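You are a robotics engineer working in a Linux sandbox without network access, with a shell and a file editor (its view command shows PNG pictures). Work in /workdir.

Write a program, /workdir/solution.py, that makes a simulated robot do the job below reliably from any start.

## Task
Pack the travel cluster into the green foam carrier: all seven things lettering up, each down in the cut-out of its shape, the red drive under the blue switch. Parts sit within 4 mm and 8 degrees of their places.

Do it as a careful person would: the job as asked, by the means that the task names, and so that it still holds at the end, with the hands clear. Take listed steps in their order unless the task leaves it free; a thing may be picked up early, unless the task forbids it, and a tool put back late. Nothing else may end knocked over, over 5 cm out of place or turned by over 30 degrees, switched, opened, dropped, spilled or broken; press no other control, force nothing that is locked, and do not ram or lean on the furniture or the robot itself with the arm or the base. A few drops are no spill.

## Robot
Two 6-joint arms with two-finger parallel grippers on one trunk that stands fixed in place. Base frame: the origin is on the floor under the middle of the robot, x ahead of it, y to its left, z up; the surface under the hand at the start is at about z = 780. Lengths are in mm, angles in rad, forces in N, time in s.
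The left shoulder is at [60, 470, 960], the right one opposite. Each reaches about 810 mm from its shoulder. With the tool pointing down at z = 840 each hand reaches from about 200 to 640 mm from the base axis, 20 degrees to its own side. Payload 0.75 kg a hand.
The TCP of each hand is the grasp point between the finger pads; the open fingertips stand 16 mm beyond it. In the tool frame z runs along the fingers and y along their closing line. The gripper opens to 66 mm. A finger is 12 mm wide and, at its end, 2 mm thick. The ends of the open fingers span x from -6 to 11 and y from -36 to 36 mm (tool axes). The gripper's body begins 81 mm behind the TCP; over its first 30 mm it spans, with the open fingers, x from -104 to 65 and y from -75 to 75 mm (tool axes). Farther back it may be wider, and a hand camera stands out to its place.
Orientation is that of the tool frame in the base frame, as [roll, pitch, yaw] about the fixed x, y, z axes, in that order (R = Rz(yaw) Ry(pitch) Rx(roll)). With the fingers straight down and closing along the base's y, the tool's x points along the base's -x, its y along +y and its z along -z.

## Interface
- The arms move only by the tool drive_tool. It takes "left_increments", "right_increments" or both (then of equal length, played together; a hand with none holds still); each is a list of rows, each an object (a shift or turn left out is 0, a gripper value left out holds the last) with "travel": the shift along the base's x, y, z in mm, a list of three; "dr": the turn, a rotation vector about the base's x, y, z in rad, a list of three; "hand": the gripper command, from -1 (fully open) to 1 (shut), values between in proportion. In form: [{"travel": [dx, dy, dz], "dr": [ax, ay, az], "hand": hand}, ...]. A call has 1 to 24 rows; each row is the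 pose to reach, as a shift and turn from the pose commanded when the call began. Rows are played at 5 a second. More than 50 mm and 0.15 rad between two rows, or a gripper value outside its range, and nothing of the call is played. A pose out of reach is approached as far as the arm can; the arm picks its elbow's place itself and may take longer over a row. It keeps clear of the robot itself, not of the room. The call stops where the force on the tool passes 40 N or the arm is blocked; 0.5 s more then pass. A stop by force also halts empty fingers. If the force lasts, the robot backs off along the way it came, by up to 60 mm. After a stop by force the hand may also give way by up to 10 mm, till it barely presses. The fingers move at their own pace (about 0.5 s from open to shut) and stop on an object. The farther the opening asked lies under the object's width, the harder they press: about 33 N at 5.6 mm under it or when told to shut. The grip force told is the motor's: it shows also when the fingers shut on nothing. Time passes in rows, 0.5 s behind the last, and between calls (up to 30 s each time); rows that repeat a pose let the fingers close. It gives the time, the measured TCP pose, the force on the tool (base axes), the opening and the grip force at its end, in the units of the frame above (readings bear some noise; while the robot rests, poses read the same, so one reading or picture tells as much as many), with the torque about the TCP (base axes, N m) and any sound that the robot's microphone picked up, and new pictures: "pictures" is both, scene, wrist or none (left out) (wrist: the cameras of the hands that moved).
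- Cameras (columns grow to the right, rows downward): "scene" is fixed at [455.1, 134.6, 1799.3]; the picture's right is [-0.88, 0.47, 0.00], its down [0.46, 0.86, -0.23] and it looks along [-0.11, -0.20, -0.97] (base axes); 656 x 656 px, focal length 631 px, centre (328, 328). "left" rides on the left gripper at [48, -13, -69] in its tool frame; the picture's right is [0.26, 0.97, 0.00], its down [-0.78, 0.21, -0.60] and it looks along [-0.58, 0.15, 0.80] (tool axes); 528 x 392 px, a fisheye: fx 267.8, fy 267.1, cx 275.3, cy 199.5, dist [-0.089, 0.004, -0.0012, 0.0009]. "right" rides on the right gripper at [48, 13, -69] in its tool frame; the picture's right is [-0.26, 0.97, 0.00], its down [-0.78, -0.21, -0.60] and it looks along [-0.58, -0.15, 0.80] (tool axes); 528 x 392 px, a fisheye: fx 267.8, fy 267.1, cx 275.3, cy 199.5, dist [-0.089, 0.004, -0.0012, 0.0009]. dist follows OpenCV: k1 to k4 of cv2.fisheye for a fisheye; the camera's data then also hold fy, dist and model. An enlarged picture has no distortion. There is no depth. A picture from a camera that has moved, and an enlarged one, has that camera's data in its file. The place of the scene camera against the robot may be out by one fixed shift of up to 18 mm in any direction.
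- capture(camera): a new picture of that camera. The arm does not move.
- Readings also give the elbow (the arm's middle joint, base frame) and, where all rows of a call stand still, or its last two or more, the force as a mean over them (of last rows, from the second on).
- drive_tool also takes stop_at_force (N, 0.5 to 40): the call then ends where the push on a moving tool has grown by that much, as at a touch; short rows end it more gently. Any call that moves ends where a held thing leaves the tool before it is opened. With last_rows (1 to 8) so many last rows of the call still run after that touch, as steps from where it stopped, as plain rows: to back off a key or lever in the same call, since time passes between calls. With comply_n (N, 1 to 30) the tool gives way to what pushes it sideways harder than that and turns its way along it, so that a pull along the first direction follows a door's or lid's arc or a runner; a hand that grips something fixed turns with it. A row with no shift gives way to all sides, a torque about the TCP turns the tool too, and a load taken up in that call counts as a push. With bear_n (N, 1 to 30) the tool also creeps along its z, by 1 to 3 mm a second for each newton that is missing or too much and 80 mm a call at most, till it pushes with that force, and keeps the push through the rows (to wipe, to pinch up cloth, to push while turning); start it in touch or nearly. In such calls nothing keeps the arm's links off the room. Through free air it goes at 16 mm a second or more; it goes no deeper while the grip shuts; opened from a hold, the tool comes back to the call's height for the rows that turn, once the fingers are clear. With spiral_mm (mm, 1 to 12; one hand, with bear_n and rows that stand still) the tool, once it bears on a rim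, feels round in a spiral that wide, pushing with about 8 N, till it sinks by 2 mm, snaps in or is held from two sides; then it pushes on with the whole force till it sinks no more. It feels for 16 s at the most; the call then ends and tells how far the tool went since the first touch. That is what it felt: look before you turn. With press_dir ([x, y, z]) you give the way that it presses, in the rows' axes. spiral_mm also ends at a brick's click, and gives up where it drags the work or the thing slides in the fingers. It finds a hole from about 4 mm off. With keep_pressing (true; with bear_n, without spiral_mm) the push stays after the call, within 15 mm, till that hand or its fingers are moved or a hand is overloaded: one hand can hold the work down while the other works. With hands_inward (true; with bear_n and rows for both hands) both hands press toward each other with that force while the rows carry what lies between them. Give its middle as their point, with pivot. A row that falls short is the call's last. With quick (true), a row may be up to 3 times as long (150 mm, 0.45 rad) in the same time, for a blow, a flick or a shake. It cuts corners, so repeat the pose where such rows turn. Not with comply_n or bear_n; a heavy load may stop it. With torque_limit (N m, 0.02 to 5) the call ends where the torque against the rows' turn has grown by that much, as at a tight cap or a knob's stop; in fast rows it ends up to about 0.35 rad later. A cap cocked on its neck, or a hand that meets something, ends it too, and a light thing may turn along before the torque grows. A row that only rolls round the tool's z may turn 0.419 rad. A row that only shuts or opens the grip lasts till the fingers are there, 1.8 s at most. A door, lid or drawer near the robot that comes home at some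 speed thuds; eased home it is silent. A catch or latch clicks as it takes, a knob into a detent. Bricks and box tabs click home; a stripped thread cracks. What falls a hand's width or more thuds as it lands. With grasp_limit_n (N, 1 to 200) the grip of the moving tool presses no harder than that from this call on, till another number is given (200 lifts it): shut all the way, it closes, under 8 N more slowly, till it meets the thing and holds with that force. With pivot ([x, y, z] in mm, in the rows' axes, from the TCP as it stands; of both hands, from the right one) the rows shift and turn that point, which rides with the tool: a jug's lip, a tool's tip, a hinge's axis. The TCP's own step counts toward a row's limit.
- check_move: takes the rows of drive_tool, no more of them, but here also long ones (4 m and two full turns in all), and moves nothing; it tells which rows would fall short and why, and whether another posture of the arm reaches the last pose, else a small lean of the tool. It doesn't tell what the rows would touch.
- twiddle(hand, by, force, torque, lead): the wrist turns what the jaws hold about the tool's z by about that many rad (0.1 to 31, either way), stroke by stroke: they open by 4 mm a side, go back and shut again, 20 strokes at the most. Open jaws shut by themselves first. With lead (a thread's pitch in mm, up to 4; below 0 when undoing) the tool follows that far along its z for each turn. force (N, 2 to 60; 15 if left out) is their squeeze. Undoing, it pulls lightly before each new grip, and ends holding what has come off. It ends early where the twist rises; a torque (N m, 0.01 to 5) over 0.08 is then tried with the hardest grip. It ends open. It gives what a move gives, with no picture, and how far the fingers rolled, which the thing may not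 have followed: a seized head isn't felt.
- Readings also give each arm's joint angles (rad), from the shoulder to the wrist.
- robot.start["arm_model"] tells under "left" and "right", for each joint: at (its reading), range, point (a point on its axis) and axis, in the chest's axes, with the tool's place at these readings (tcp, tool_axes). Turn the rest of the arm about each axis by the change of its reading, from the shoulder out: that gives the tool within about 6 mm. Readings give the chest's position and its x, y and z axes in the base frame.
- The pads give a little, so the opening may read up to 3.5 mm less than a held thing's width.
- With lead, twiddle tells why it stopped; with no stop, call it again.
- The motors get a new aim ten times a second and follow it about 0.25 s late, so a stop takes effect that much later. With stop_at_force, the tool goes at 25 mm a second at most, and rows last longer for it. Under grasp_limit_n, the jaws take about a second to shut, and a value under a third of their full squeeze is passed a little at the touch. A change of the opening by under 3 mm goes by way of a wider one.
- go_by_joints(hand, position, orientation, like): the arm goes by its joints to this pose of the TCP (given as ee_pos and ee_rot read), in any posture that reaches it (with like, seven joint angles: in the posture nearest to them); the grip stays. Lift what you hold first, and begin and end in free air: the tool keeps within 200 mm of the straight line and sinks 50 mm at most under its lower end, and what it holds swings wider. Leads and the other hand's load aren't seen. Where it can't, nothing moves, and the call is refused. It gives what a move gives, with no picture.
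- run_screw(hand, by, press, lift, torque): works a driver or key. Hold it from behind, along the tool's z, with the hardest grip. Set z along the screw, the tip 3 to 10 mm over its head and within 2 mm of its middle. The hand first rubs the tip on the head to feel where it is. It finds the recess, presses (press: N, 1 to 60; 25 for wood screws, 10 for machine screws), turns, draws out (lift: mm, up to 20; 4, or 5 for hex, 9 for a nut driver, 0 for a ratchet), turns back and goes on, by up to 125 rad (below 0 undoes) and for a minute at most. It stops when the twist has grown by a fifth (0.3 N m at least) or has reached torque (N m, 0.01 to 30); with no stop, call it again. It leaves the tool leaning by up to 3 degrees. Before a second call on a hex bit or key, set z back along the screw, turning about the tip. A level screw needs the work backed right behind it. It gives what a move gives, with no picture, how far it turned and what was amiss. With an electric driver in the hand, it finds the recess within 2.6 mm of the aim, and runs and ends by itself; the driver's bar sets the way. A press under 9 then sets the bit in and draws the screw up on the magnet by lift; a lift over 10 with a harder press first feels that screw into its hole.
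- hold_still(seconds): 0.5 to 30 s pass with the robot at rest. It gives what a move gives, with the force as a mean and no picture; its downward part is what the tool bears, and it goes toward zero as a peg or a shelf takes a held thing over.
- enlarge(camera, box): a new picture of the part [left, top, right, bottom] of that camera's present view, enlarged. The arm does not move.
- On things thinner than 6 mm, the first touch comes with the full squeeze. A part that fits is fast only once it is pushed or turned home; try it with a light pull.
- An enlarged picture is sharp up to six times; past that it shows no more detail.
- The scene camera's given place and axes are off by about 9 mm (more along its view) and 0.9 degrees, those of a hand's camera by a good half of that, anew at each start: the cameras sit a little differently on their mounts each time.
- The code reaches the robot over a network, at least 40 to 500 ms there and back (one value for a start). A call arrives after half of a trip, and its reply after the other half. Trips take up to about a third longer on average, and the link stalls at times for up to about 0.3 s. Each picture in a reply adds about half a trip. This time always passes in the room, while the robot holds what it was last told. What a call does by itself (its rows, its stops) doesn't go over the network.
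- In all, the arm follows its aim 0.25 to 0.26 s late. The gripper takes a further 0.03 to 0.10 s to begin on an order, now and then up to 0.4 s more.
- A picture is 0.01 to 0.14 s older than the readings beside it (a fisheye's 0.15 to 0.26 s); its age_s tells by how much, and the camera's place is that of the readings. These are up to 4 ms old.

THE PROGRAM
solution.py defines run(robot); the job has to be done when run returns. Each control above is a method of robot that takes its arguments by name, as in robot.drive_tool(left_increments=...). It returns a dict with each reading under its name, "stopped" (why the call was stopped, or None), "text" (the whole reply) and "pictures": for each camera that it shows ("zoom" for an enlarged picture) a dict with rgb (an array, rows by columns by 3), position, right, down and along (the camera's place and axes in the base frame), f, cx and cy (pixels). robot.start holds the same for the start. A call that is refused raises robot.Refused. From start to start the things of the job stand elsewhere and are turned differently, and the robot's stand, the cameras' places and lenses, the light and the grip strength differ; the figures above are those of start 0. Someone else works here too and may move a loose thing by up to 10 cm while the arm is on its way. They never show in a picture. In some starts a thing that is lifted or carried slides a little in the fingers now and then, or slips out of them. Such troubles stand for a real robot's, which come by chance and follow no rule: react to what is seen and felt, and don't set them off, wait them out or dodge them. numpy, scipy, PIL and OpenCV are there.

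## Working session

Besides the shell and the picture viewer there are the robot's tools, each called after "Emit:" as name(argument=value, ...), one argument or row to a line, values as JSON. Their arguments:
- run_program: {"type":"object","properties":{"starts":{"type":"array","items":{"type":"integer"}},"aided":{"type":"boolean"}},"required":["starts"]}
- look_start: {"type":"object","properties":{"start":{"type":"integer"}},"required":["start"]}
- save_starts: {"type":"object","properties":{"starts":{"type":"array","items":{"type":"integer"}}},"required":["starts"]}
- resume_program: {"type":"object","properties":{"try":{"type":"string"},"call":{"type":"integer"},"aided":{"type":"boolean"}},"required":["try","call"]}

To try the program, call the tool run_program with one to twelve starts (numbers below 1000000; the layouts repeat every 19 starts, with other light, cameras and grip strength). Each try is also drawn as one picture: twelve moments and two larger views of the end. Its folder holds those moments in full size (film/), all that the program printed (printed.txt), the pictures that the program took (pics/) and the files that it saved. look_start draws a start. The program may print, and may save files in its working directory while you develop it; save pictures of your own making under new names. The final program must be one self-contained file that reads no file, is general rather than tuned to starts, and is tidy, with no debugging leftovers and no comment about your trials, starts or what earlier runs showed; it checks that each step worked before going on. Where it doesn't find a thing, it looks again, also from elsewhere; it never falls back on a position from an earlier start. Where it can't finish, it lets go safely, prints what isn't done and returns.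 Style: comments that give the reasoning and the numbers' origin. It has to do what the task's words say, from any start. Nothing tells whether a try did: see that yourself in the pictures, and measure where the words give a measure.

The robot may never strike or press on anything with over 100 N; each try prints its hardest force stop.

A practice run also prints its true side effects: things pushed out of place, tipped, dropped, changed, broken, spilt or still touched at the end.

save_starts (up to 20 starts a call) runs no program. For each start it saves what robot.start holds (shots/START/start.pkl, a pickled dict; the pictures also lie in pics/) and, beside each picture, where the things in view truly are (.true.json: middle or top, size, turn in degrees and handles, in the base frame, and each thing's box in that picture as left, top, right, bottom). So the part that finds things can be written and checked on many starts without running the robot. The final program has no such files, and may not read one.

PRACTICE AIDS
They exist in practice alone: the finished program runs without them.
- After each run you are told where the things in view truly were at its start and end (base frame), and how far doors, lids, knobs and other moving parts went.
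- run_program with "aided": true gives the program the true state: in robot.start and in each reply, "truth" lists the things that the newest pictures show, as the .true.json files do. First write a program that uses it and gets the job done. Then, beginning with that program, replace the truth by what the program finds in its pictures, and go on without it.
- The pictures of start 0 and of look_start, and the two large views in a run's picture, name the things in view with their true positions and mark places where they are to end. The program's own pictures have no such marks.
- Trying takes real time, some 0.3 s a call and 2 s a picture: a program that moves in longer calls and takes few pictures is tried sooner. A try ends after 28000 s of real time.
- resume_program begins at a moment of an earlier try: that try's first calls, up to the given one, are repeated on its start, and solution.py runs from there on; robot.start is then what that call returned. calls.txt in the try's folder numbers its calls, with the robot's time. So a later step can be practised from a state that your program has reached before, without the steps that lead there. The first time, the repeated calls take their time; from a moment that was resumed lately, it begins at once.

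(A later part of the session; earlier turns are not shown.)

```bash
sed -n 421,860p /workdir/solution.py
```

```text
        if norm(place[:2] - middle[:2]) < reach:
            out.append((np.max(scores), level(*place, yaws[yaw])))
    return sorted(out, key=lambda hit: -hit[0])


def search_thing(view, kind, middle, reach, edges):
    """[(score, pose)] of what may be a thing of this kind on the table, best first."""
    yaws = [0.0] if kind.round else np.arange(0, kind.period, 6 * DEG)
    lift = 0.6 * kind.height     # seen at a slant, the outline lies about this high
    found = search(view, [kind.colour], kind.size, TABLE + lift, middle, reach, 2.5, yaws, edges)
    if kind is BATTERY:     # where a lamp mirrors in its top, orange is as pale as white
        found += search(view, [kind.colour, "white"], kind.size, TABLE + lift, middle, reach, 2.5, yaws, edges)
    return [(score, raised(at, -lift)) for score, at in sorted(found, key=lambda hit: -hit[0]) if score > 0.25]


def find_table(view):
    """The table's near edge and its two ends, as rows (x, y, offset) that give distances beyond them.

    The floor is as brown as the table, but has no grain. An end out of view is put where the view ends."""
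    points = grid((450, 0), 750, 2, TABLE)
    grey, wood = (view.from_above(image, points)[0] for image in (view.tone[..., 2], view.shows("wood")))
    grain = gaussian_filter(np.minimum(np.abs(gaussian_filter(grey, 1) - gaussian_filter(grey, 2.5)), 0.06), 2)
    grain[grey < -0.7] = 0     # in deep shade it is the camera's noise
    ahead, middle = np.abs(points[..., 0] - 520) < 150, np.abs(points[..., 1]) < 450
    votes = np.where(grain > 0.45 * np.median(grain[ahead & middle & (wood > 0.5)]), 1, -2) * (wood > 0.5)
    votes[points[..., 0] < 180] = 0     # the robot's chest
    edges = []
    for heading, part in ((90, ahead), (-90, ahead), (180, middle)):
        lines = []
        for outward in about(2, np.radians(heading + np.arange(-3, 3.1, 0.5)))[:, :2, 0]:
            distances = np.maximum((points[part][:, :2] - [520, 0]) @ outward, 0).astype(int)
            sums = np.cumsum(np.bincount(distances, votes[part]))
            lines.append((sums.max(), *outward, 10 - sums.argmax() - 520 * outward[0]))    # the blur adds 10 mm
        edges.append(max(lines)[1:])
        middle &= beyond(points, np.array(edges)) < 0
    return np.array(edges)


# ---------------------------------------------------------------- fitting outlines closely

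class Fit(namedtuple("Fit", "pose share count")):
    """Share and count are of the edge points in view that end within about a pixel of an edge."""

    @property
    def quality(self):
        return self.share * min(self.count / 60, 1)


class Probes:
    """Short lines of pixels across a model's edges, from inside to outside."""

    def __init__(self, view, points, outward, width):
        pixels = view.project(points)
        along = unit(view.project(points + 0.1 * np.cross(outward, unit(points - view.pose[:3, 3]))) - pixels)
        normals = along[:, ::-1] * [1, -1]
        normals *= np.sign(((view.project(points + 0.1 * outward) - pixels) * normals).sum(1))[:, None]
        self.view, self.width = view, width
        self.step = max(0.5, width / 8)
        self.half = int(max(2.5, 0.6 * width) / self.step)     # samples on each side of an edge
        count = int(width / self.step) + self.half
        self.offsets = (np.arange(-count, count) + 0.5) * self.step
        lines = pixels[:, None] + normals[:, None] * self.offsets[:, None]
        keep = sample(view.clear, lines)[:, count - self.half:count + self.half].min(1) > 0.99
        keep &= norm(normals) > 0.5
        self.points, self.pixels, self.normals = points[keep], pixels[keep], normals[keep]
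        self.lines, self.along = lines[keep], along[keep]

    def values(self, image):
        return sum(sample(image, self.lines + side * self.along[:, None]) for side in (-1, 0, 1)) / 3

    def drop(self, values):
        """At each place along the lines: the mean just inside less the mean just outside."""
        sums = np.cumsum(np.insert(values, 0, 0, axis=1), 1) / self.half
        h = self.half
        return 2 * sums[:, h:-h] - sums[:, :-2 * h] - sums[:, 2 * h:]

    def pick(self, strength, least):
        """The offset of the strongest near edge on each line, and whether there is one."""
        places = self.offsets[self.half - 1:-self.half] + self.step / 2
        strength = strength * (self.drop(np.abs(np.gradient(self.values(self.view.clear), axis=1))) == 0)
        best = (strength - 0.4 * least * np.abs(places) / self.width).argmax(1)
        rows = np.arange(len(best))
        offsets, found = places[best], strength[rows, best] > least
        if self.step == 0.5:
            # Blur mixes light evenly, so the edge lies in the middle of the change in light.
            light = self.values(self.view.light)
            change = np.maximum(-(np.diff(light, axis=1) * self.drop(light)[rows, best][:, None]).sum(-1), 0)
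            middles = self.offsets[1:] - self.step / 2
            weights = change ** 2 * (np.abs(middles - offsets[:, None]) < 2.2) + 1e-20
            offsets = np.clip((weights * middles).sum(1) / weights.sum(1), offsets - 1.5, offsets + 1.5)
        return offsets, found

    def colour_edges(self, colour):
        """Edges of a body, by the tones that this very picture shows inside and outside it."""
        bins = tuple(np.moveaxis(tone_bins(self.values(self.view.tone)) // 2, -1, 0))
        is_colour = self.values(self.view.shows(colour))
        sure = self.values(self.view.clear) * np.minimum(np.abs(self.offsets) / self.width, 1)
        counts = []
        for weights in ((self.offsets < 0) * (0.2 + 0.8 * is_colour), (self.offsets > 0) * (1 - 0.8 * is_colour)):
            table = np.zeros(np.array(TONE_BINS) // 2)
            np.add.at(table, bins, weights * sure)
            counts.append(gaussian_filter(table, 0.6)[bins] + 0.01)
        return self.pick(self.drop(counts[0] / (counts[0] + counts[1])), 0.3)

    def dark_edges(self):
        return self.pick(-self.drop(self.values(self.view.tone)[..., 2]), 0.15)

    def foam_edges(self):
        """Edges of the foam's top, which is brighter than the walls and the shell beside it."""
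        foam = self.values(self.view.shows("foam", "white"))
        on_foam = np.cumsum(np.insert(foam, 0, 0, axis=1), 1)
        on_foam = (on_foam[:, self.half:-self.half] - on_foam[:, :-2 * self.half]) / self.half > 0.5
        darker = self.drop(self.values(self.view.tone)[..., 2])
        return self.pick((np.minimum(darker, 0.15) + 0.1 * darker) * on_foam, 0.035)


def fit(view, at, edges, widths, expected, doubt):
    """Move a model's pose till its edges lie on those of the picture.

    edges(at) gives sets of (points, outward, how to find them, their play in mm). `doubt` tells
    how far the model may lie from the expected pose (3 in mm, 3 in rad, in its own axes)."""
    for width in widths:
        sets = []
        for points, outward, find, play in edges(at):
            probes = Probes(view, points, outward, width) if len(points) else None
            if probes and len(probes.points):
                offsets, found = find(probes)
                sets.append((probes.points, probes.pixels + probes.normals * offsets[:, None], probes.normals,
                             found, play * view.focal[0] / norm(probes.points - view.pose[:3, 3])))
        if sum(len(one[0]) for one in sets) < 10:
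            return Fit(at, 0.0, 0)
        points, goal, normals, found, play = (np.concatenate(part) for part in zip(*sets))
        points = apply(inverse(at), points)
        for scale in np.array([1.0, 0.5, 0.25, 0.2]) * width:
            pixels = view.project(apply(at, points))
            miss = ((goal - pixels) * normals).sum(1)
            slope = np.transpose([((view.project(apply(at, points + axis * 0.01)) - pixels) * normals).sum(1)
                                  for axis in np.eye(3)]) / 0.01
            slope = np.c_[slope, np.cross(points, slope)]
            # Neighbouring points err together, so each counts as if it were 1.5 px uncertain or more.
            weights = found / (1 + (miss / (scale + play)) ** 2) / (max(1.5, 0.6 * width) + 2 * play) ** 2
            off = difference(inverse(at) @ expected, np.eye(4))
            step = np.linalg.solve((slope.T * weights) @ slope + np.diag(doubt ** -2.0),
                                   (slope.T * weights) @ miss + off / doubt ** 2)
            at = at @ pose(turn(step[3:]), step[:3])
    good = found & (np.abs(miss) < 1.2 + play)
    return Fit(at, good.mean(), good.sum())


def spread(xy, z, tilt, yaw):
    """How far a pose may be off, given in mm and degrees, for each of its six freedoms."""
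    return np.array([xy, xy, z, tilt * DEG, tilt * DEG, yaw * DEG])


def widths_for(view, at, reach):
    """Shrinking search widths in px, for a pose that may be `reach` mm off."""
    first = np.clip(reach * view.focal[0] / norm(at[:3, 3] - view.pose[:3, 3]), 4, 36)
    return list(np.geomspace(first, 2, int(np.log(first / 2) / 0.35) + 2))


def fit_thing(view, kind, at, doubt, sunk_to=-np.inf):
    """Fit a thing's outline. `sunk_to` is the height of a rim that hides its lower part."""
    def edges(body, at):
        yield *view.outline(apply(at, body), sunk_to), partial(Probes.colour_edges, colour=kind.colour), 0

    shapes = [kind.hull]
    if kind.colour in ("black", "white") and view.bend is not None:
        # Their sides may take on the table's tone, and then only the top stands out.
        shapes.append(kind.hull[kind.hull[:, 2] > kind.height - 2])
    return max((fit(view, at, partial(edges, body), widths_for(view, at, 1.5 * doubt[0]), at, doubt)
                for body in shapes), key=lambda result: result.quality)


def fit_carrier(view, at, doubt, packed=()):
    """Fit the foam's edges. Packed things hide those of their cut-outs, so their outlines stand in."""
    packed = [pocket for pocket in packed if pocket is not DRIVE_POCKET]

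    def edges(at):
        things = [view.outline(apply(at @ pocket.floor, pocket.kind.hull), at[2, 3]) for pocket in packed]
        foam = apply(at, FOAM_EDGES[0]), FOAM_EDGES[1] @ at[:3, :3].T
        for pocket, own in zip([None, *packed], [foam, *things]):
            points, outward = (part[::2 if pocket else 1] for part in own)
            free = np.all([view.beside(points, other) for other in things if other is not own]
                          + [np.ones(len(points))], 0)
            find = partial(Probes.colour_edges, colour=pocket.kind.colour) if pocket else Probes.foam_edges
            yield points[free], outward[free], find, CLEARANCE if pocket else 0

    return fit(view, at, edges, widths_for(view, at, 1.5 * doubt[0]), at, doubt)


def fit_fingers(view, tool, opening):
    """The tool's pose as the hand camera sees it. The camera sits some 5 mm off its given place."""
    points, outward, eye = [], [], apply(inverse(tool), view.pose[:3, 3])
    for side in (-1, 1):
        corners = finger(FINGER_OUTLINE, side, opening)
        middle = corners.mean(0)
        for a, b in zip(corners, corners[1:]):
            line = np.linspace(a, b, int(min(norm(b - a) / 0.4, 30)) + 2)[1:-1]
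            away = unit(np.cross(b - a, eye - line))
            points.append(line)
            outward.append(away * np.sign(((line - middle) * away).sum(1))[:, None])
    points, outward = np.vstack(points), np.vstack(outward)
    across, deep = np.arange(-14, 15, 1.4), np.arange(-24, 25, 3.0)
    shifts = np.array(list(itertools.product(across, across, deep))) @ view.pose[:3, :3].T @ tool[:3, :3]
    # Light, capped a little under the wood's, shows the outline but hardly the finger's own edges.
    bright = np.minimum(np.exp(2 * view.tone[..., 2]), 0.7)
    inner, outer = (sample(bright, view.project(apply(tool, (points + by * outward)[::3] + shifts[:, None])))
                    for by in (-1.2, 1.2))

    def edges(at):
        yield apply(at, points), outward @ at[:3, :3].T, Probes.dark_edges, 0

    fits = [fit(view, tool @ pose(np.eye(3), shift), edges, (5, 3, 2), tool, spread(7, 7, 0.5, 0.5))
            for shift in shifts[np.argsort((inner - outer).mean(1))[:4]]]
    return max(fits, key=lambda result: result.count)


def top_detail(view, kind, at, margin):
    """The fine detail at points on a thing's top that keep a margin, and which of them are in view."""
    points = grid((0, 0), kind.size[:2].max() / 2, 0.5, kind.height).reshape(-1, 3)
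    radius = max(kind.radius, margin + 0.5)
    inside = norm(np.maximum(np.abs(points[:, :2]) - kind.size[:2] / 2 + radius, 0)) < radius - margin
    pixels = view.project(apply(at, points[inside]))[None]
    grey = np.sqrt(view.light.mean(2))
    detail = cv2.GaussianBlur(grey, (0, 0), 1) - cv2.GaussianBlur(grey, (0, 0), 3)
    return sample(detail, pixels)[0], sample(view.clear, pixels)[0] > 0.99


def lettering(view, kind, at):
    """A thing's lettering as a unit vector. It is alike only within about a pixel."""
    return unit(top_detail(view, kind, at, 3.5)[0])


def lettered(view, kind, at):
    """Whether a thing's top bears lettering: from close by that gives 0.035 or more, a blank face under 0.02."""
    detail, seen = top_detail(view, kind, at, 6)
    return seen.mean() < 0.5 or np.percentile(np.abs(detail[seen]), 97) > 0.025


def best_fit(fits):
    """The first very good one of fits made as they are needed, or else the best."""
    best = Fit(None, 0.0, 0)
    for result in fits:
        best = max(best, result, key=lambda one: one.quality)
        if best.quality > 0.86:
            break
    return best


def nudged(at, shift, tilt):
    """A pose, and then others round it to start a fit from."""
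    steps = [(0, 0, 0), (shift, 0, 0), (-shift, 0, 0), (0, 0, shift), (0, 0, -shift), (0, shift, 0), (0, -shift, 0)]
    tilts = [(0, tilt, 0), (0, -tilt, 0), (tilt, 0, 0), (-tilt, 0, 0)] if tilt else []
    return [at @ level(*step) for step in steps] + [at @ pose(turn(np.radians(way)), 0) for way in tilts]


def like(kind, at, near):
    """Of the turns in which a thing looks the same, the one nearest to another pose's."""
    off = yaw_of(at) - yaw_of(near)
    return at @ level(0, 0, 0, (0 if kind.round else wrap(off, kind.period)) - off)


def find_carrier(view, near, reach, doubt, packed=()):
    """The carrier within `reach` of a pose; with no pose, anywhere and either way round."""
    def starts():
        if near is not None:
            yield near
        middle = np.array([480, 0]) if near is None else near[:2, 3]
        yaws = np.arange(-90, 90, 4) * DEG + (0 if near is None else yaw_of(near))
        for _, at in search(view, ["foam"], FOAM, FOAM_TOP, middle, reach, 5, yaws)[:2]:
            for along, flip in itertools.product((0, -20, 20), (0, np.pi) if near is None else (0,)):
                yield at @ level(along, 0, 0, flip)
        if near is not None:
            for x, y in itertools.product((-22, 0, 22), repeat=2):
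                yield near @ level(x, y, 0)

    return best_fit(fit_carrier(view, at, doubt, packed) for at in starts())


# ---------------------------------------------------------------- the arms

JOINTS = [0, 1, 3, 4, 5, 6]      # the third of the seven readings is no joint on these arms
FULL_OPENING = 66.0
TRAVEL_HEIGHT = FOAM_TOP + 45    # packed things stand 11 mm proud, and long moves sag up to 17 mm
# A joint that breaks loose from its friction slips on by about twice this (rad), so smaller
# corrections are not worth making.
SLIP = np.array([1.0, 2.0, 2.0, 3.0, 3.0, 3.0]) * 1e-3


class Chain:
    """The arm's kinematics: it swings, pitches at shoulder and elbow, and has a ball wrist.

    The lengths come from the model that the robot gives."""

    def __init__(self, model, chest):
        at, points = np.array(model["at"])[JOINTS], apply(chest, np.array(model["point"])[JOINTS])
        self.limits = np.array(model["range"])[JOINTS]
        self.sense = np.sign(model["axis"][0][2])     # the left arm counts swing and rolls clockwise
        self.shoulder = points[1]
        upper = (points[2] - points[1]) @ about(2, self.sense * at[0])
        self.crank = np.arctan2(upper[0], upper[2]) - at[1]
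        self.upper, self.fore = norm(upper), norm(points[4] - points[2])
        self.hand = norm(apply(chest, model["tcp"]) - points[4])

    def forward(self, angles):
        swing, shoulder, elbow, twist, bend, roll = angles
        upper = about(2, self.sense * swing) @ about(1, shoulder + self.crank)
        fore = upper @ about(1, elbow - self.crank)
        hand = fore @ about(2, self.sense * twist) @ about(1, bend) @ about(2, self.sense * roll)
        return pose(hand, self.shoulder + (self.upper * upper + self.fore * fore + self.hand * hand)[:, 2])

    def wrist(self, m):
        """The wrist's middle for tool pose(s) m, from the shoulder."""
        return m[..., :3, 3] - self.hand * m[..., :3, 2] - self.shoulder

    def bearing(self, m):
        wrist = self.wrist(m)
        return np.arctan2(wrist[..., 1], wrist[..., 0])

    def solve(self, m):
        """The joint angles for tool pose(s) m, elbow up; beyond reach, those of the stretched arm."""
        wrist, a, b = self.wrist(m), self.upper, self.fore
        span = np.clip(norm(wrist), 20, a + b - 1)
        upper = np.arctan2(norm(wrist[..., :2]), wrist[..., 2])
        upper = upper - np.arccos((a * a + span ** 2 - b * b) / (2 * a * span))
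        elbow = np.arccos((span ** 2 - a * a - b * b) / (2 * a * b))
        hand = about(1, -upper - elbow) @ about(2, -self.bearing(m)) @ m[..., :3, :3]
        return np.stack([self.sense * self.bearing(m), upper - self.crank, elbow + self.crank,
                         self.sense * np.arctan2(hand[..., 1, 2], hand[..., 0, 2]),
                         np.arccos(np.clip(hand[..., 2, 2], -1, 1)),
                         self.sense * np.arctan2(hand[..., 2, 1], -hand[..., 2, 0])], -1)

    def slack(self, m):
        """How far pose(s) m are from the end of the arm's reach (mm; a joint's degree counts as 3).

        The wrist also has to stay bent, or its two rolls would spin against each other."""
        angles = self.solve(m)
        room = np.minimum(angles - self.limits[:, 0], self.limits[:, 1] - angles).min(-1)
        room = np.minimum(room, angles[..., 4] - 10 * DEG)
        return np.minimum(self.upper + self.fore - 2 - norm(self.wrist(m)), 3 * room / DEG)

    def heading(self, m):
        """The way along the ground that the hand's camera faces, counted on through the roll's range."""
        rough = self.bearing(m) - self.sense * self.solve(m)[5]
        return rough + wrap(np.arctan2(-m[0, 1], m[1, 1]) - rough)

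    def path(self, begin, end, step):
        """Joint angles from pose to pose, easing in and out, about `step` mm apart.

        The wrist goes straight, which keeps it in reach, and the hand turns about the vertical
        the way that its roll allows."""
        headings, wrists = [self.heading(m) for m in (begin, end)], [self.wrist(m) for m in (begin, end)]
        leans = [about(2, -heading) @ m[:3, :3] for heading, m in zip(headings, (begin, end))]
        spin, tilt = headings[1] - headings[0], turn_vector(leans[1] @ leans[0].T)
        count = max(norm(wrists[1] - wrists[0]) / step, (abs(spin) + norm(tilt)) / min(0.11, step / 100))
        even = np.linspace(0, 1, int(count * 1.25) + 2)[1:]
        out = []
        for share in even - 0.04 * np.sin(2 * np.pi * even):
            rot = about(2, headings[0] + spin * share) @ turn(tilt * share) @ leans[0]
            wrist = self.shoulder + wrists[0] + (wrists[1] - wrists[0]) * share
            angles = self.solve(pose(rot, wrist + self.hand * rot[:, 2]))
            roll = self.sense * (self.sense * angles[0] - headings[0] - spin * share)
            angles[5] = roll + wrap(angles[5] - roll)
            out.append(np.clip(angles, self.limits[:, 0] + 0.01, self.limits[:, 1] - 0.01))
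        return out

    def play(self, angles):
        """How far each joint's aim has to lead it before it moves (rad, measured with slow ramps).

        The shoulder's friction grows with the weight on it, so with the arm's stretch."""
        stretch = norm(self.wrist(self.forward(angles))[:2])
        return np.array([2.7, 2.0 + 0.027 * stretch, 5.0, 3.0, 3.0, 2.7]) * 1e-3


class Arm:
    """One arm. Its methods take and give true poses of the tool in the room."""

    def __init__(self, robot, side):
        self.robot, self.side = robot, side
        start = robot.start
        chest = pose(np.transpose(start["chest axes"]), start["chest position"])
        self.chain = Chain(start["arm_model"][side], chest)
        self.lag = np.zeros(6)            # how far each joint's aim is ahead of the joint
        self.height_error = 0.0           # true height less read height
        self.turn_error = np.zeros(3)     # the same for the turn, in axes that swing with the arm
        self.wood, self.mount_share = None, 0.0
        self.read(start)
        self.mount = inverse(self.reading) @ camera_pose(start["pictures"][side])
        self.given_mount = self.mount
        self.load, self.held = None, None     # the kind of thing in the fingers, and its pose there
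        self.held_width = 0.0
        self.travel_height = TRAVEL_HEIGHT
        self.mark, self.sure = 0.0, 0.0       # its lettering when that pose was fitted; the fit's quality
        self.view(start, empty=True)

    def read(self, reply):
        self.angles = np.array(reply[self.side + "_joint angles"])[JOINTS]
        self.reading = self.chain.forward(self.angles)
        self.opening = reply[self.side + "_grip_width"]

    def swing(self, m):
        return about(2, self.chain.bearing(m))

    def corrected(self, m, way):
        """From read pose(s) to true ones (way 1), or back (way -1)."""
        error = self.swing(m) @ turn(way * self.turn_error) @ np.swapaxes(self.swing(m), -1, -2)
        return raised(pose(error @ m[..., :3, :3], m[..., :3, 3]), way * self.height_error)

    @property
    def pose(self):
        return self.corrected(self.reading, 1)

    def as_read(self, m):
        return self.corrected(m, -1)

    def slack(self, m):
        return self.chain.slack(self.as_read(m))

    def rolls_round(self, begin, end):
        """Whether the end of the roll's range lies between two near poses, so that it has to go the long way."""
        begin, end = (self.chain.solve(self.as_read(m))[..., 5] for m in (begin, end))
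        return np.abs(end - begin) > np.pi

    def correct(self, seen, height, yaw=None):
        """Learn the tool's true lean and height from a level thing just seen; gives its true pose."""
        in_tool = inverse(self.pose) @ seen
        true = level(0, 0, height, yaw_of(seen) if yaw is None else yaw) @ inverse(in_tool)
        self.height_error = true[2, 3] - self.reading[2, 3]
        self.turn_error = self.swing(self.reading).T @ difference(true, self.reading)[3:]
        return self.pose @ in_tool

    def drive(self, aims, opening=None, **options):
        """Send the joints' aims one after the other, as rows of drive_tool."""
        aim = self.angles + self.lag
        poses = [self.chain.forward(aim)]
        for aim in aims:
            last, new = poses[-1], self.chain.forward(aim)
            step = difference(new, last)
            count = int(max(norm(step[:3]) / 49, norm(step[3:]) / 0.147)) + 1    # a row's limits
            poses += [between(last, new, (i + 1) / count) for i in range(count)]
```

```bash
sed -n 861,1230p /workdir/solution.py
```

```text
        hand = {} if opening is None else {"hand": float(np.clip(1 - 2 * opening / FULL_OPENING, -1, 1))}
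        for first in range(0, len(poses) - 1, 24):
            steps = [difference(m, poses[first]) for m in poses[first + 1:first + 25]]
            rows = [{"travel": step[:3].tolist(), "dr": step[3:].tolist(), **hand} for step in steps]
            reply = self.robot.drive_tool(**{self.side + "_increments": rows}, **options)
            self.read(reply)
            if reply["stopped"]:
                self.lag = np.zeros(6)    # after a stop the robot aims at about where it stands
                raise Stopped(f"the {self.side} arm was stopped: {reply['stopped']}")
        self.lag = aim - self.angles
        return reply

    def go(self, *targets, step=8.0, opening=None, touching=False, aloft=False):
        """Move straight through poses. Each joint's aim leads it by its play, in the way it moves."""
        path = [self.angles]
        for before, target in zip((self.pose, *targets), targets):
            if self.slack(target) < 0 or (self.rolls_round(before, target) and not aloft):
                raise Trouble(f"the {self.side} arm does not reach there")
            path += self.chain.path(self.chain.forward(path[-1]), self.as_read(target), step)
        lead, run, aims = np.clip(self.lag / self.chain.play(self.angles), -1, 1), np.zeros(6), []
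        for before, angles in zip(path, path[1:]):
            lead = np.clip(lead + (angles - before) / SLIP, -1, 1)
            run = np.where(np.sign(run) * (angles - before) > -1e-4, run, 0) + angles - before
            aims.append(angles + lead * self.chain.play(angles))
        self.drive(aims, opening)
        if not touching:
            # In free air no joint trails its aim by more than its play, and one that has just slid
            # some way trails by just that. This keeps errors of the reckoning from adding up.
            play = self.chain.play(self.angles)
            self.lag = np.where(np.abs(run) > 0.025, lead * play, np.clip(self.lag, -play, play))

    def travel(self, target, opening=None):
        """Go to a pose over everything. A load stays low, so that it doesn't fall far if it slips."""
        points = hand_points(self.opening)
        if self.load:
            points = np.vstack([points, apply(self.held, self.load.hull)])
        # The fingertips swing low while the hand changes its lean, so a large change is made in parts.
        parts = int(norm((self.pose - target)[2, :3]) / 0.5)
        path = self.chain.path(self.reading, self.as_read(target), 10) if parts else []
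        way = [self.pose, *(self.corrected(self.chain.forward(path[len(path) * (part + 1) // (parts + 1)]), 1)
                            for part in range(parts)), target]
        over = [raised(m, max(0, self.travel_height - apply(m, points)[:, 2].min())) for m in way]
        self.go(*[m for m in over if self.slack(m) > 0], target, step=35, opening=opening, aloft=True)

    @property
    def holds(self):
        return self.load is not None and self.opening > self.held_width - 5     # the pads give up to 3.5 mm

    def park(self):
        """Beside the shoulder, where the scene camera sees past the arm."""
        aside = hand_pose(self.chain.shoulder * [1, 1.1, 1] + [160, 0, 140], 0, 0)
        if norm(self.miss(aside)[:3]) > 40:
            self.travel(aside, FULL_OPENING)

    def miss(self, target):
        """What is left to go to a pose: the shift of the fingertips, and the turn."""
        tips = pose(np.eye(3), [0, 0, FINGERTIP])
        return difference(target @ tips, self.pose @ tips)

    def settle(self, target, tolerance, tries=4):
        """Step toward a pose till it is met within the tolerance (3 in mm, 3 in rad)."""
        for _ in range(tries):
            if (np.abs(self.miss(target)) < tolerance).all():
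                break
            self.go(target, step=8.0)

    def haul(self, *targets):
        """Move through poses against friction, under which the soft joints trail by up to 45 mm."""
        self.go(*targets, step=9, touching=True)
        for _ in range(2):
            if norm(self.miss(targets[-1])[:2]) > 7:
                missing = wrap(self.chain.solve(self.as_read(targets[-1])) - self.angles)
                self.drive([self.angles + self.lag + missing * share for share in np.linspace(0, 1, 7)[1:]])
        self.go(self.pose)     # the pull ends before the fingers open

    def grip(self, opening, **options):
        self.drive([self.angles + self.lag] * 2, opening, **options)

    def let_go(self, by):
        """Open just a little, as neighbours and foam are near, and draw back along the fingers."""
        self.load = None
        self.grip(min(self.opening + by, FULL_OPENING))
        back = backed(self.pose, 45)
        self.go(back if self.slack(back) > 0 else shifted(back, -20 * unit(self.chain.wrist(back))), step=12)

    def look(self, empty=False):
        """A picture of the hand camera. It is up to 0.26 s old, so the arm stands still first."""
        return self.view(self.drive([self.angles + self.lag], pictures="wrist"), empty)

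    def view(self, reply, empty):
        """The reply's picture less the fingers. Empty fingers also show where the camera sits."""
        view = View(reply["pictures"][self.side], self.pose @ self.mount, self.wood)
        self.wood = view.wood
        if empty and self.mount_share < 0.9:
            tool, share, _ = fit_fingers(view, view.pose @ inverse(self.given_mount), self.opening)
            if share > max(0.6, self.mount_share):
                self.mount, self.mount_share = inverse(tool) @ view.pose, share
                view.pose = self.pose @ self.mount
        return view.without([apply(self.pose, finger(part, side, self.opening))
                             for part in FINGER_PARTS for side in (-1, 1)])


# ---------------------------------------------------------------- the hand's poses and its room

PAD = np.array([4.2, 0, FINGERTIP])    # the middle between the fingertips, in the tool frame
# From enlarged side views: a finger from the tip up (z, thickness, least x, greatest x), then the
# front edges of the fingers' rail, of the housing on the hand's back and of the camera.
FINGER_PROFILE = [(16, 2, -1, 9), (11, 4, -3, 10), (6, 7, -4, 11), (0, 10, -7, 12), (-8, 13, -10, 14),
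                  (-20, 19, -14, 16), (-40, 28, -21, 20)]
FINGER_SKIN = np.array([(x, y, z) for z, thick, *xs in FINGER_PROFILE for x in xs for y in (0, thick)])
BODY = np.array([(x, y, -78) for x in (-24, 34) for y in (-77, -50, 50, 77)]
                + [(x, y, z) for x, z in [(-104, -92), (-85, -98), (60, -68)] for y in np.linspace(-28, 28, 5)])


def hand_points(opening):
    return np.vstack([finger(FINGER_SKIN, side, opening) for side in (-1, 1)] + [BODY])


def hand_pose(point, heading, lean):
    """The tool with its fingertips at a point, leaning about the line that they close along.

    With a lean below 0 the wrist goes the way that the camera faces, and the camera comes to look
    from straight above; the other way it soon sees too little of what lies under the hand."""
    rot = about(2, heading) @ about(1, -lean) @ np.diag([-1.0, 1, -1])
    return pose(rot, point - rot @ PAD)


def backed(m, by):
    return shifted(m, -by * m[..., :3, 2])


def pinch(top, depth, heading, lean):
    """The tool round the middle of a top face, the 10 mm wide tips reaching `depth` under it."""
    return backed(hand_pose(top, heading, lean), -(depth - 5 * abs(np.sin(lean))) / np.cos(lean))


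def grip_on(kind, lean):
    """The tool in a thing's frame. The cut-outs leave no finger room, so only what stays above
    them is held: 10 mm, or 8 mm of the drive, which goes in under the foam's top."""
    return pinch(UP * kind.height, 8 if kind is DRIVE else 10, 0.0, lean)


def turning_grip(lie):
    """The tool in a lie's frame for a quarter turn. The hand holds the end that is or comes uppermost.

    It leans one way while the thing lies, and by the rest of 90 degrees the other way while it stands,
    so that its body stays 30 mm over the table both times. A round thing is held across its middle."""
    if lie is lie.flat.on_end:
        return lie.flat_pose @ turning_grip(lie.flat.blank)
    end = 8 if lie.round else lie.length / 2 - 6
    return pinch(np.array([end, 0, lie.height]), min(lie.height - 4, 15), 0.0, (-29 if lie.length > 60 else -35) * DEG)


def opening_for(width):
    return min(width + 16, FULL_OPENING)


def hook_tilts(kind):
    """The slopes along and across a thing that put the far ends of its edges 8 mm higher."""
    return np.array([0, 18 * DEG]) if kind.round else np.minimum(8 / kind.size[:2], 16 * DEG)


def low_corners(kind):
    """The corners that a thing may lead with, as the signs of their x and y."""
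    return np.array([(0, 1), (0, -1)] if kind.round else [(1, 1), (1, -1), (-1, 1), (-1, -1)])


def hooked(kind, corner, inset, depth, share):
    """A thing over its cut-out with one lower corner `depth` down in it and `inset` off the walls.

    The arms stop about 2 mm off their aim, more than the clearance. Tilted (share 1), the corner
    enters although the rest still overhangs, and the walls then lead the thing to its place."""
    half, rise = kind.size[:2] / 2, hook_tilts(kind) * np.array(share)
    rot = turn([-corner[1] * rise[1], corner[0] * rise[0], 0])
    return pose(rot, np.r_[corner * (half + CLEARANCE - np.array(inset)), -depth] - rot @ np.r_[corner * half, 0])


def upright(kind, seen):
    """A seen pose set level about its top's middle."""
    return level(*(apply(seen, UP * kind.height) - UP * kind.height), yaw_of(seen))


def gap_to(points, kind, at):
    """How far each set of points (..., n, 3) stays beside or above a level thing at pose(s) `at`."""
    local = apply(inverse(at), points)
    beside = norm(np.maximum(np.abs(local[..., :2]) - kind.size[:2] / 2 + kind.radius, 0)) - kind.radius
    return np.maximum(beside, local[..., 2] - kind.height).min(-1, initial=99)


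def footprint(kind):
    return along_edges(rounded_ring(kind.length, kind.width, kind.radius, 0), 10.0)[0]


def slanted_grips(kind):
    """(cost, tool, opening): grips that only straddle a thing, and so reach farther than a square one.

    The fingers may meet it askew and off its middle, and one may be higher than the other."""
    ends = max(kind.length / 2 - 20, 0)
    for lean, skew, roll, along, opening in itertools.product(
            (0, -20, -30, -38), range(-40, 41, 10), range(-18, 19, 6), (-ends, 0, ends),
            (opening_for(kind.width), FULL_OPENING)):
        tool = pose(about(2, skew * DEG) @ about(0, roll * DEG), [along, 0, 0]) @ hand_pose(0, 0, lean * DEG)
        fingers = apply(tool, hand_points(opening)[:-len(BODY)]).reshape(2, -1, 3)
        lowest = fingers[..., 2].min(1)
        # A thing's seen height may be 6 mm out, so the fingertips come about midway between the table and
        # its top, at least 2 mm and 5 mm off them. The hand's middle line meets it near its top.
        shift = UP * (kind.height - 3 - lowest.sum()) / 2
        shift += about(2, skew * DEG)[:, 1] * np.tan(roll * DEG) * (0.8 * kind.height - shift[2])
        if np.ptp(lowest) < kind.height - 7 and gap_to(fingers + shift, kind, np.eye(4)).min() > 4:
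            yield (roll / 6) ** 2 + (skew / 20) ** 2 + (lean / 25) ** 2 + abs(along) / 20, shifted(tool, shift), opening


# ---------------------------------------------------------------- choosing the next step
# Much of the carrier and some things lie beyond the reach of an upright hand. So a hand may lean,
# a thing may be set down for the other hand, and the carrier may be drawn nearer. Each way has a
# cost that stands for its risk; a step that costs NEVER or more cannot be made.

NEVER = 100.0
SET_DOWN_COST, DRAG_COST, RETURN_COST = 6.0, 6.0, 3.0
LEANS = np.array([0, -10, 10, -20, -26, -33]) * DEG
LEAN_COSTS = (LEANS / (12 * DEG)) ** 2
STEEPEST = 37 * DEG     # at this lean the housing is only 22 mm higher than the fingertips
CLUTTER_TOP = TABLE + 25

Piece = namedtuple("Piece", "kind pose")
Grip = namedtuple("Grip", "arm tool opening width name")     # tool: in the frame of what is taken
Carry = namedtuple("Carry", "piece grip pocket spot")        # into the pocket, or else to the spot
Turn = namedtuple("Turn", "piece grip spot")                 # by a quarter, and down on the spot
Drag = namedtuple("Drag", "piece grip goal")                 # of the piece, or else of the carrier
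Option = namedtuple("Option", "cost step later in_way")      # for a piece and its pocket

CHEST = Piece(Kind("chest", None, (380, 1300, 100), 2), level(0, 0, TABLE))     # the robot lets no hand in there


class Layout:
    """What lies where, as far as it is known."""

    def __init__(self):
        self.carrier, self.home, self.loose, self.packed = None, None, [], []
        self.edges, self.far_side = np.zeros((0, 3)), np.zeros((0, 3))     # lines, as find_table gives them
        self.clutter = np.zeros((0, 3))     # points of the table that other things cover

    def note_start(self):
        """Cables are too thin to be told from the grain, so the work stays within 55 mm behind the things."""
        sides = ConvexHull(np.vstack([apply(at, footprint(kind))[:, :2] for kind, at in self.pieces()])).equations
        self.home, self.far_side = self.carrier, sides[sides[:, 0] > 0.3] - [0, 0, 55]

    def overhang(self, points):
        """How far each set of points (..., n, 3) reaches beyond the part of the table that is used."""
        return beyond(points, np.vstack([self.edges, self.far_side])).max(-1)

    def astray(self, carriers):
        """How far carrier pose(s) are from where it stood, as a share of 5 cm or of 30 degrees."""
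        return np.hypot(norm(carriers[..., :2, 3] - self.home[:2, 3]) / 50,
                        wrap(yaw_of(carriers) - yaw_of(self.home)) / (30 * DEG))

    def packed_pieces(self, carrier, but=None):
        return [Piece(pocket.kind, carrier @ pocket.floor) for pocket in self.packed if pocket is not but]

    def loose_but(self, piece):
        return [other for other in self.loose if other is not piece]

    def pieces(self, but=None, carrier=None):
        carrier = self.carrier if carrier is None else carrier
        return self.loose_but(but) + self.packed_pieces(carrier) + [carrier_piece(carrier)]

    def neighbours(self, piece):
        """What a hand has to keep off as it takes a piece. On the carrier the fingertips stop at the foam."""
        return self.pieces(but=piece)[:-1 if self.on_carrier(piece.pose) else None]

    def on_carrier(self, at):
        return gap_to(at[None, :3, 3] * [1, 1, 0], *carrier_piece(self.carrier)) < 0

    def clutter_gap(self, points):
        beside = cKDTree(self.clutter[:, :2]).query(points[..., :2], distance_upper_bound=99)[0]
        return np.maximum(beside, points[..., 2] - CLUTTER_TOP).min(-1)


def carrier_piece(at):
    return Piece(CARRIER, raised(at, -CARRIER.height))


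def reach_cost(arm, tools, spare=14):
    """Some reach is kept for what the scene camera errs, also 60 mm higher, on the way there."""
    slack = arm.slack(raised(tools, 60))
    return np.maximum(35 - slack, 0) / 8 + (slack < spare) * (NEVER + (spare - slack) / 4)


def room_cost(points, pieces):
    """A hand wants 12 mm to its neighbours, about what a pose from the scene camera may be off."""
    gap = np.min([gap_to(points, *piece) for piece in pieces] + [np.full(points.shape[:-2], 99)], 0)
    return np.maximum(12 - gap, 0) / 1.5 + (gap < 2) * NEVER


def keeps_off(gaps, least):
    """Whether each way, given by its gaps from first to last, keeps a gap or at least its first one."""
    return gaps.min(-1) >= np.minimum(least, gaps[..., 0] - 2)


class Planner:
    """Weighs the ways to go on from the layout as it is. It moves nothing."""

    def __init__(self, arms, layout):
        self.arms, self.layout = arms, layout
        self.setbacks = Counter()     # failures by a grip's name; each makes that grip dearer
        self.set_downs = Counter()    # by kind
        self.drags_in_row = 0         # each doubles the cost of the next, so that they cannot go on for ever

    def hand_room_cost(self, tools, opening, pieces):
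        """A shadow may pass for clutter, so clutter alone forbids no grip."""
        points = apply(tools, hand_points(opening))
        return room_cost(points, [*pieces, CHEST]) + 2 * np.maximum(12 - self.layout.clutter_gap(points), 0)

    def grip_costs(self, kind, poses, pieces=None):
        """The costs of holding a thing at these poses, by [pose, arm, lean, like turn]."""
        tools = poses[:, None, None] @ kind.like_turns @ np.array([grip_on(kind, lean) for lean in LEANS])[:, None]
        costs = np.stack([reach_cost(arm, tools) for arm in self.arms], 1)
        if pieces is not None:
            some, room = costs.min(1) < NEVER, np.zeros(tools.shape[:3])
            room[some] = self.hand_room_cost(tools[some], opening_for(kind.width), pieces)
            costs += room[:, None]
        return costs

    def lean_costs(self, kind):
        return LEAN_COSTS + [[5 * self.setbacks[kind, arm.side, lean] for lean in range(len(LEANS))]
                             for arm in self.arms]

    def pick_costs(self, piece, pieces=None):
        """By [arm, lean, like turn]; with no pieces to keep off, by reach alone."""
        return self.grip_costs(piece.kind, piece.pose[None], pieces)[0] + self.lean_costs(piece.kind)[..., None]

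    def place_costs(self, pocket, carriers):
        too_steep = hook_tilts(pocket.kind)[0] - LEANS > STEEPEST
        return self.grip_costs(pocket.kind, carriers @ pocket.rim).min(-1) + 10 * NEVER * too_steep

    def grip(self, kind, costs):
        """The cheapest grip of costs by [arm, lean, like turn]."""
        arm, lean, like = np.unravel_index(np.argmin(costs), costs.shape)
        return Grip(self.arms[arm], kind.like_turns[like] @ grip_on(kind, LEANS[lean]),
                    opening_for(kind.width), kind.width, (kind, self.arms[arm].side, lean))

    def handles(self):
        """(cost, grip) for dragging: on the outer wall beside an empty cut-out, or on a packed thing."""
        layout, holds = self.layout, []
        for pocket in POCKETS[1:]:
            if pocket in layout.packed:
                holds += [(raised(pocket.floor @ like, pocket.kind.height), pocket.kind.width, pocket)
                          for like in pocket.kind.like_turns if not pocket.kind.round]     # that one would spin
                continue
            middle, half = pocket.rim[:2, 3], np.abs(pocket.rim[:2, :2]) @ pocket.size / 2
            for axis, way in itertools.product((0, 1), (-1, 1)):
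                wall = CARRIER.size[axis] / 2 - way * middle[axis] - half[axis]
                if wall < 42:
                    place = middle + np.eye(2)[axis] * way * (half[axis] + wall / 2)
                    place[0] += 30 * (pocket is SWITCH_POCKET)     # beside the notch
                    holds += [(level(*place, 0, (axis + like) * np.pi / 2), wall, pocket) for like in (1, 3)]
        for (top, width, pocket), lean in itertools.product(holds, LEANS):
            tool = top @ pinch(0, 8, 0, lean)
            others = [piece for piece in layout.packed_pieces(layout.carrier, but=pocket) if piece.kind is not DRIVE]
            cost = (lean / (17 * DEG)) ** 2 + (pocket in layout.packed) + self.hand_room_cost(
                layout.carrier @ tool, opening_for(width), others + layout.loose)
            for arm in self.arms:
                grip = Grip(arm, tool, opening_for(width), width, (pocket, arm.side))
                whole = cost + reach_cost(arm, layout.carrier @ tool) + 5 * self.setbacks[grip.name]
                if whole < NEVER:
                    yield whole, grip

    def twist_costs(self, grip, shifts, halfway):
        """The costs of the torque that a grip has to pass on for these shifts of the carrier.
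```

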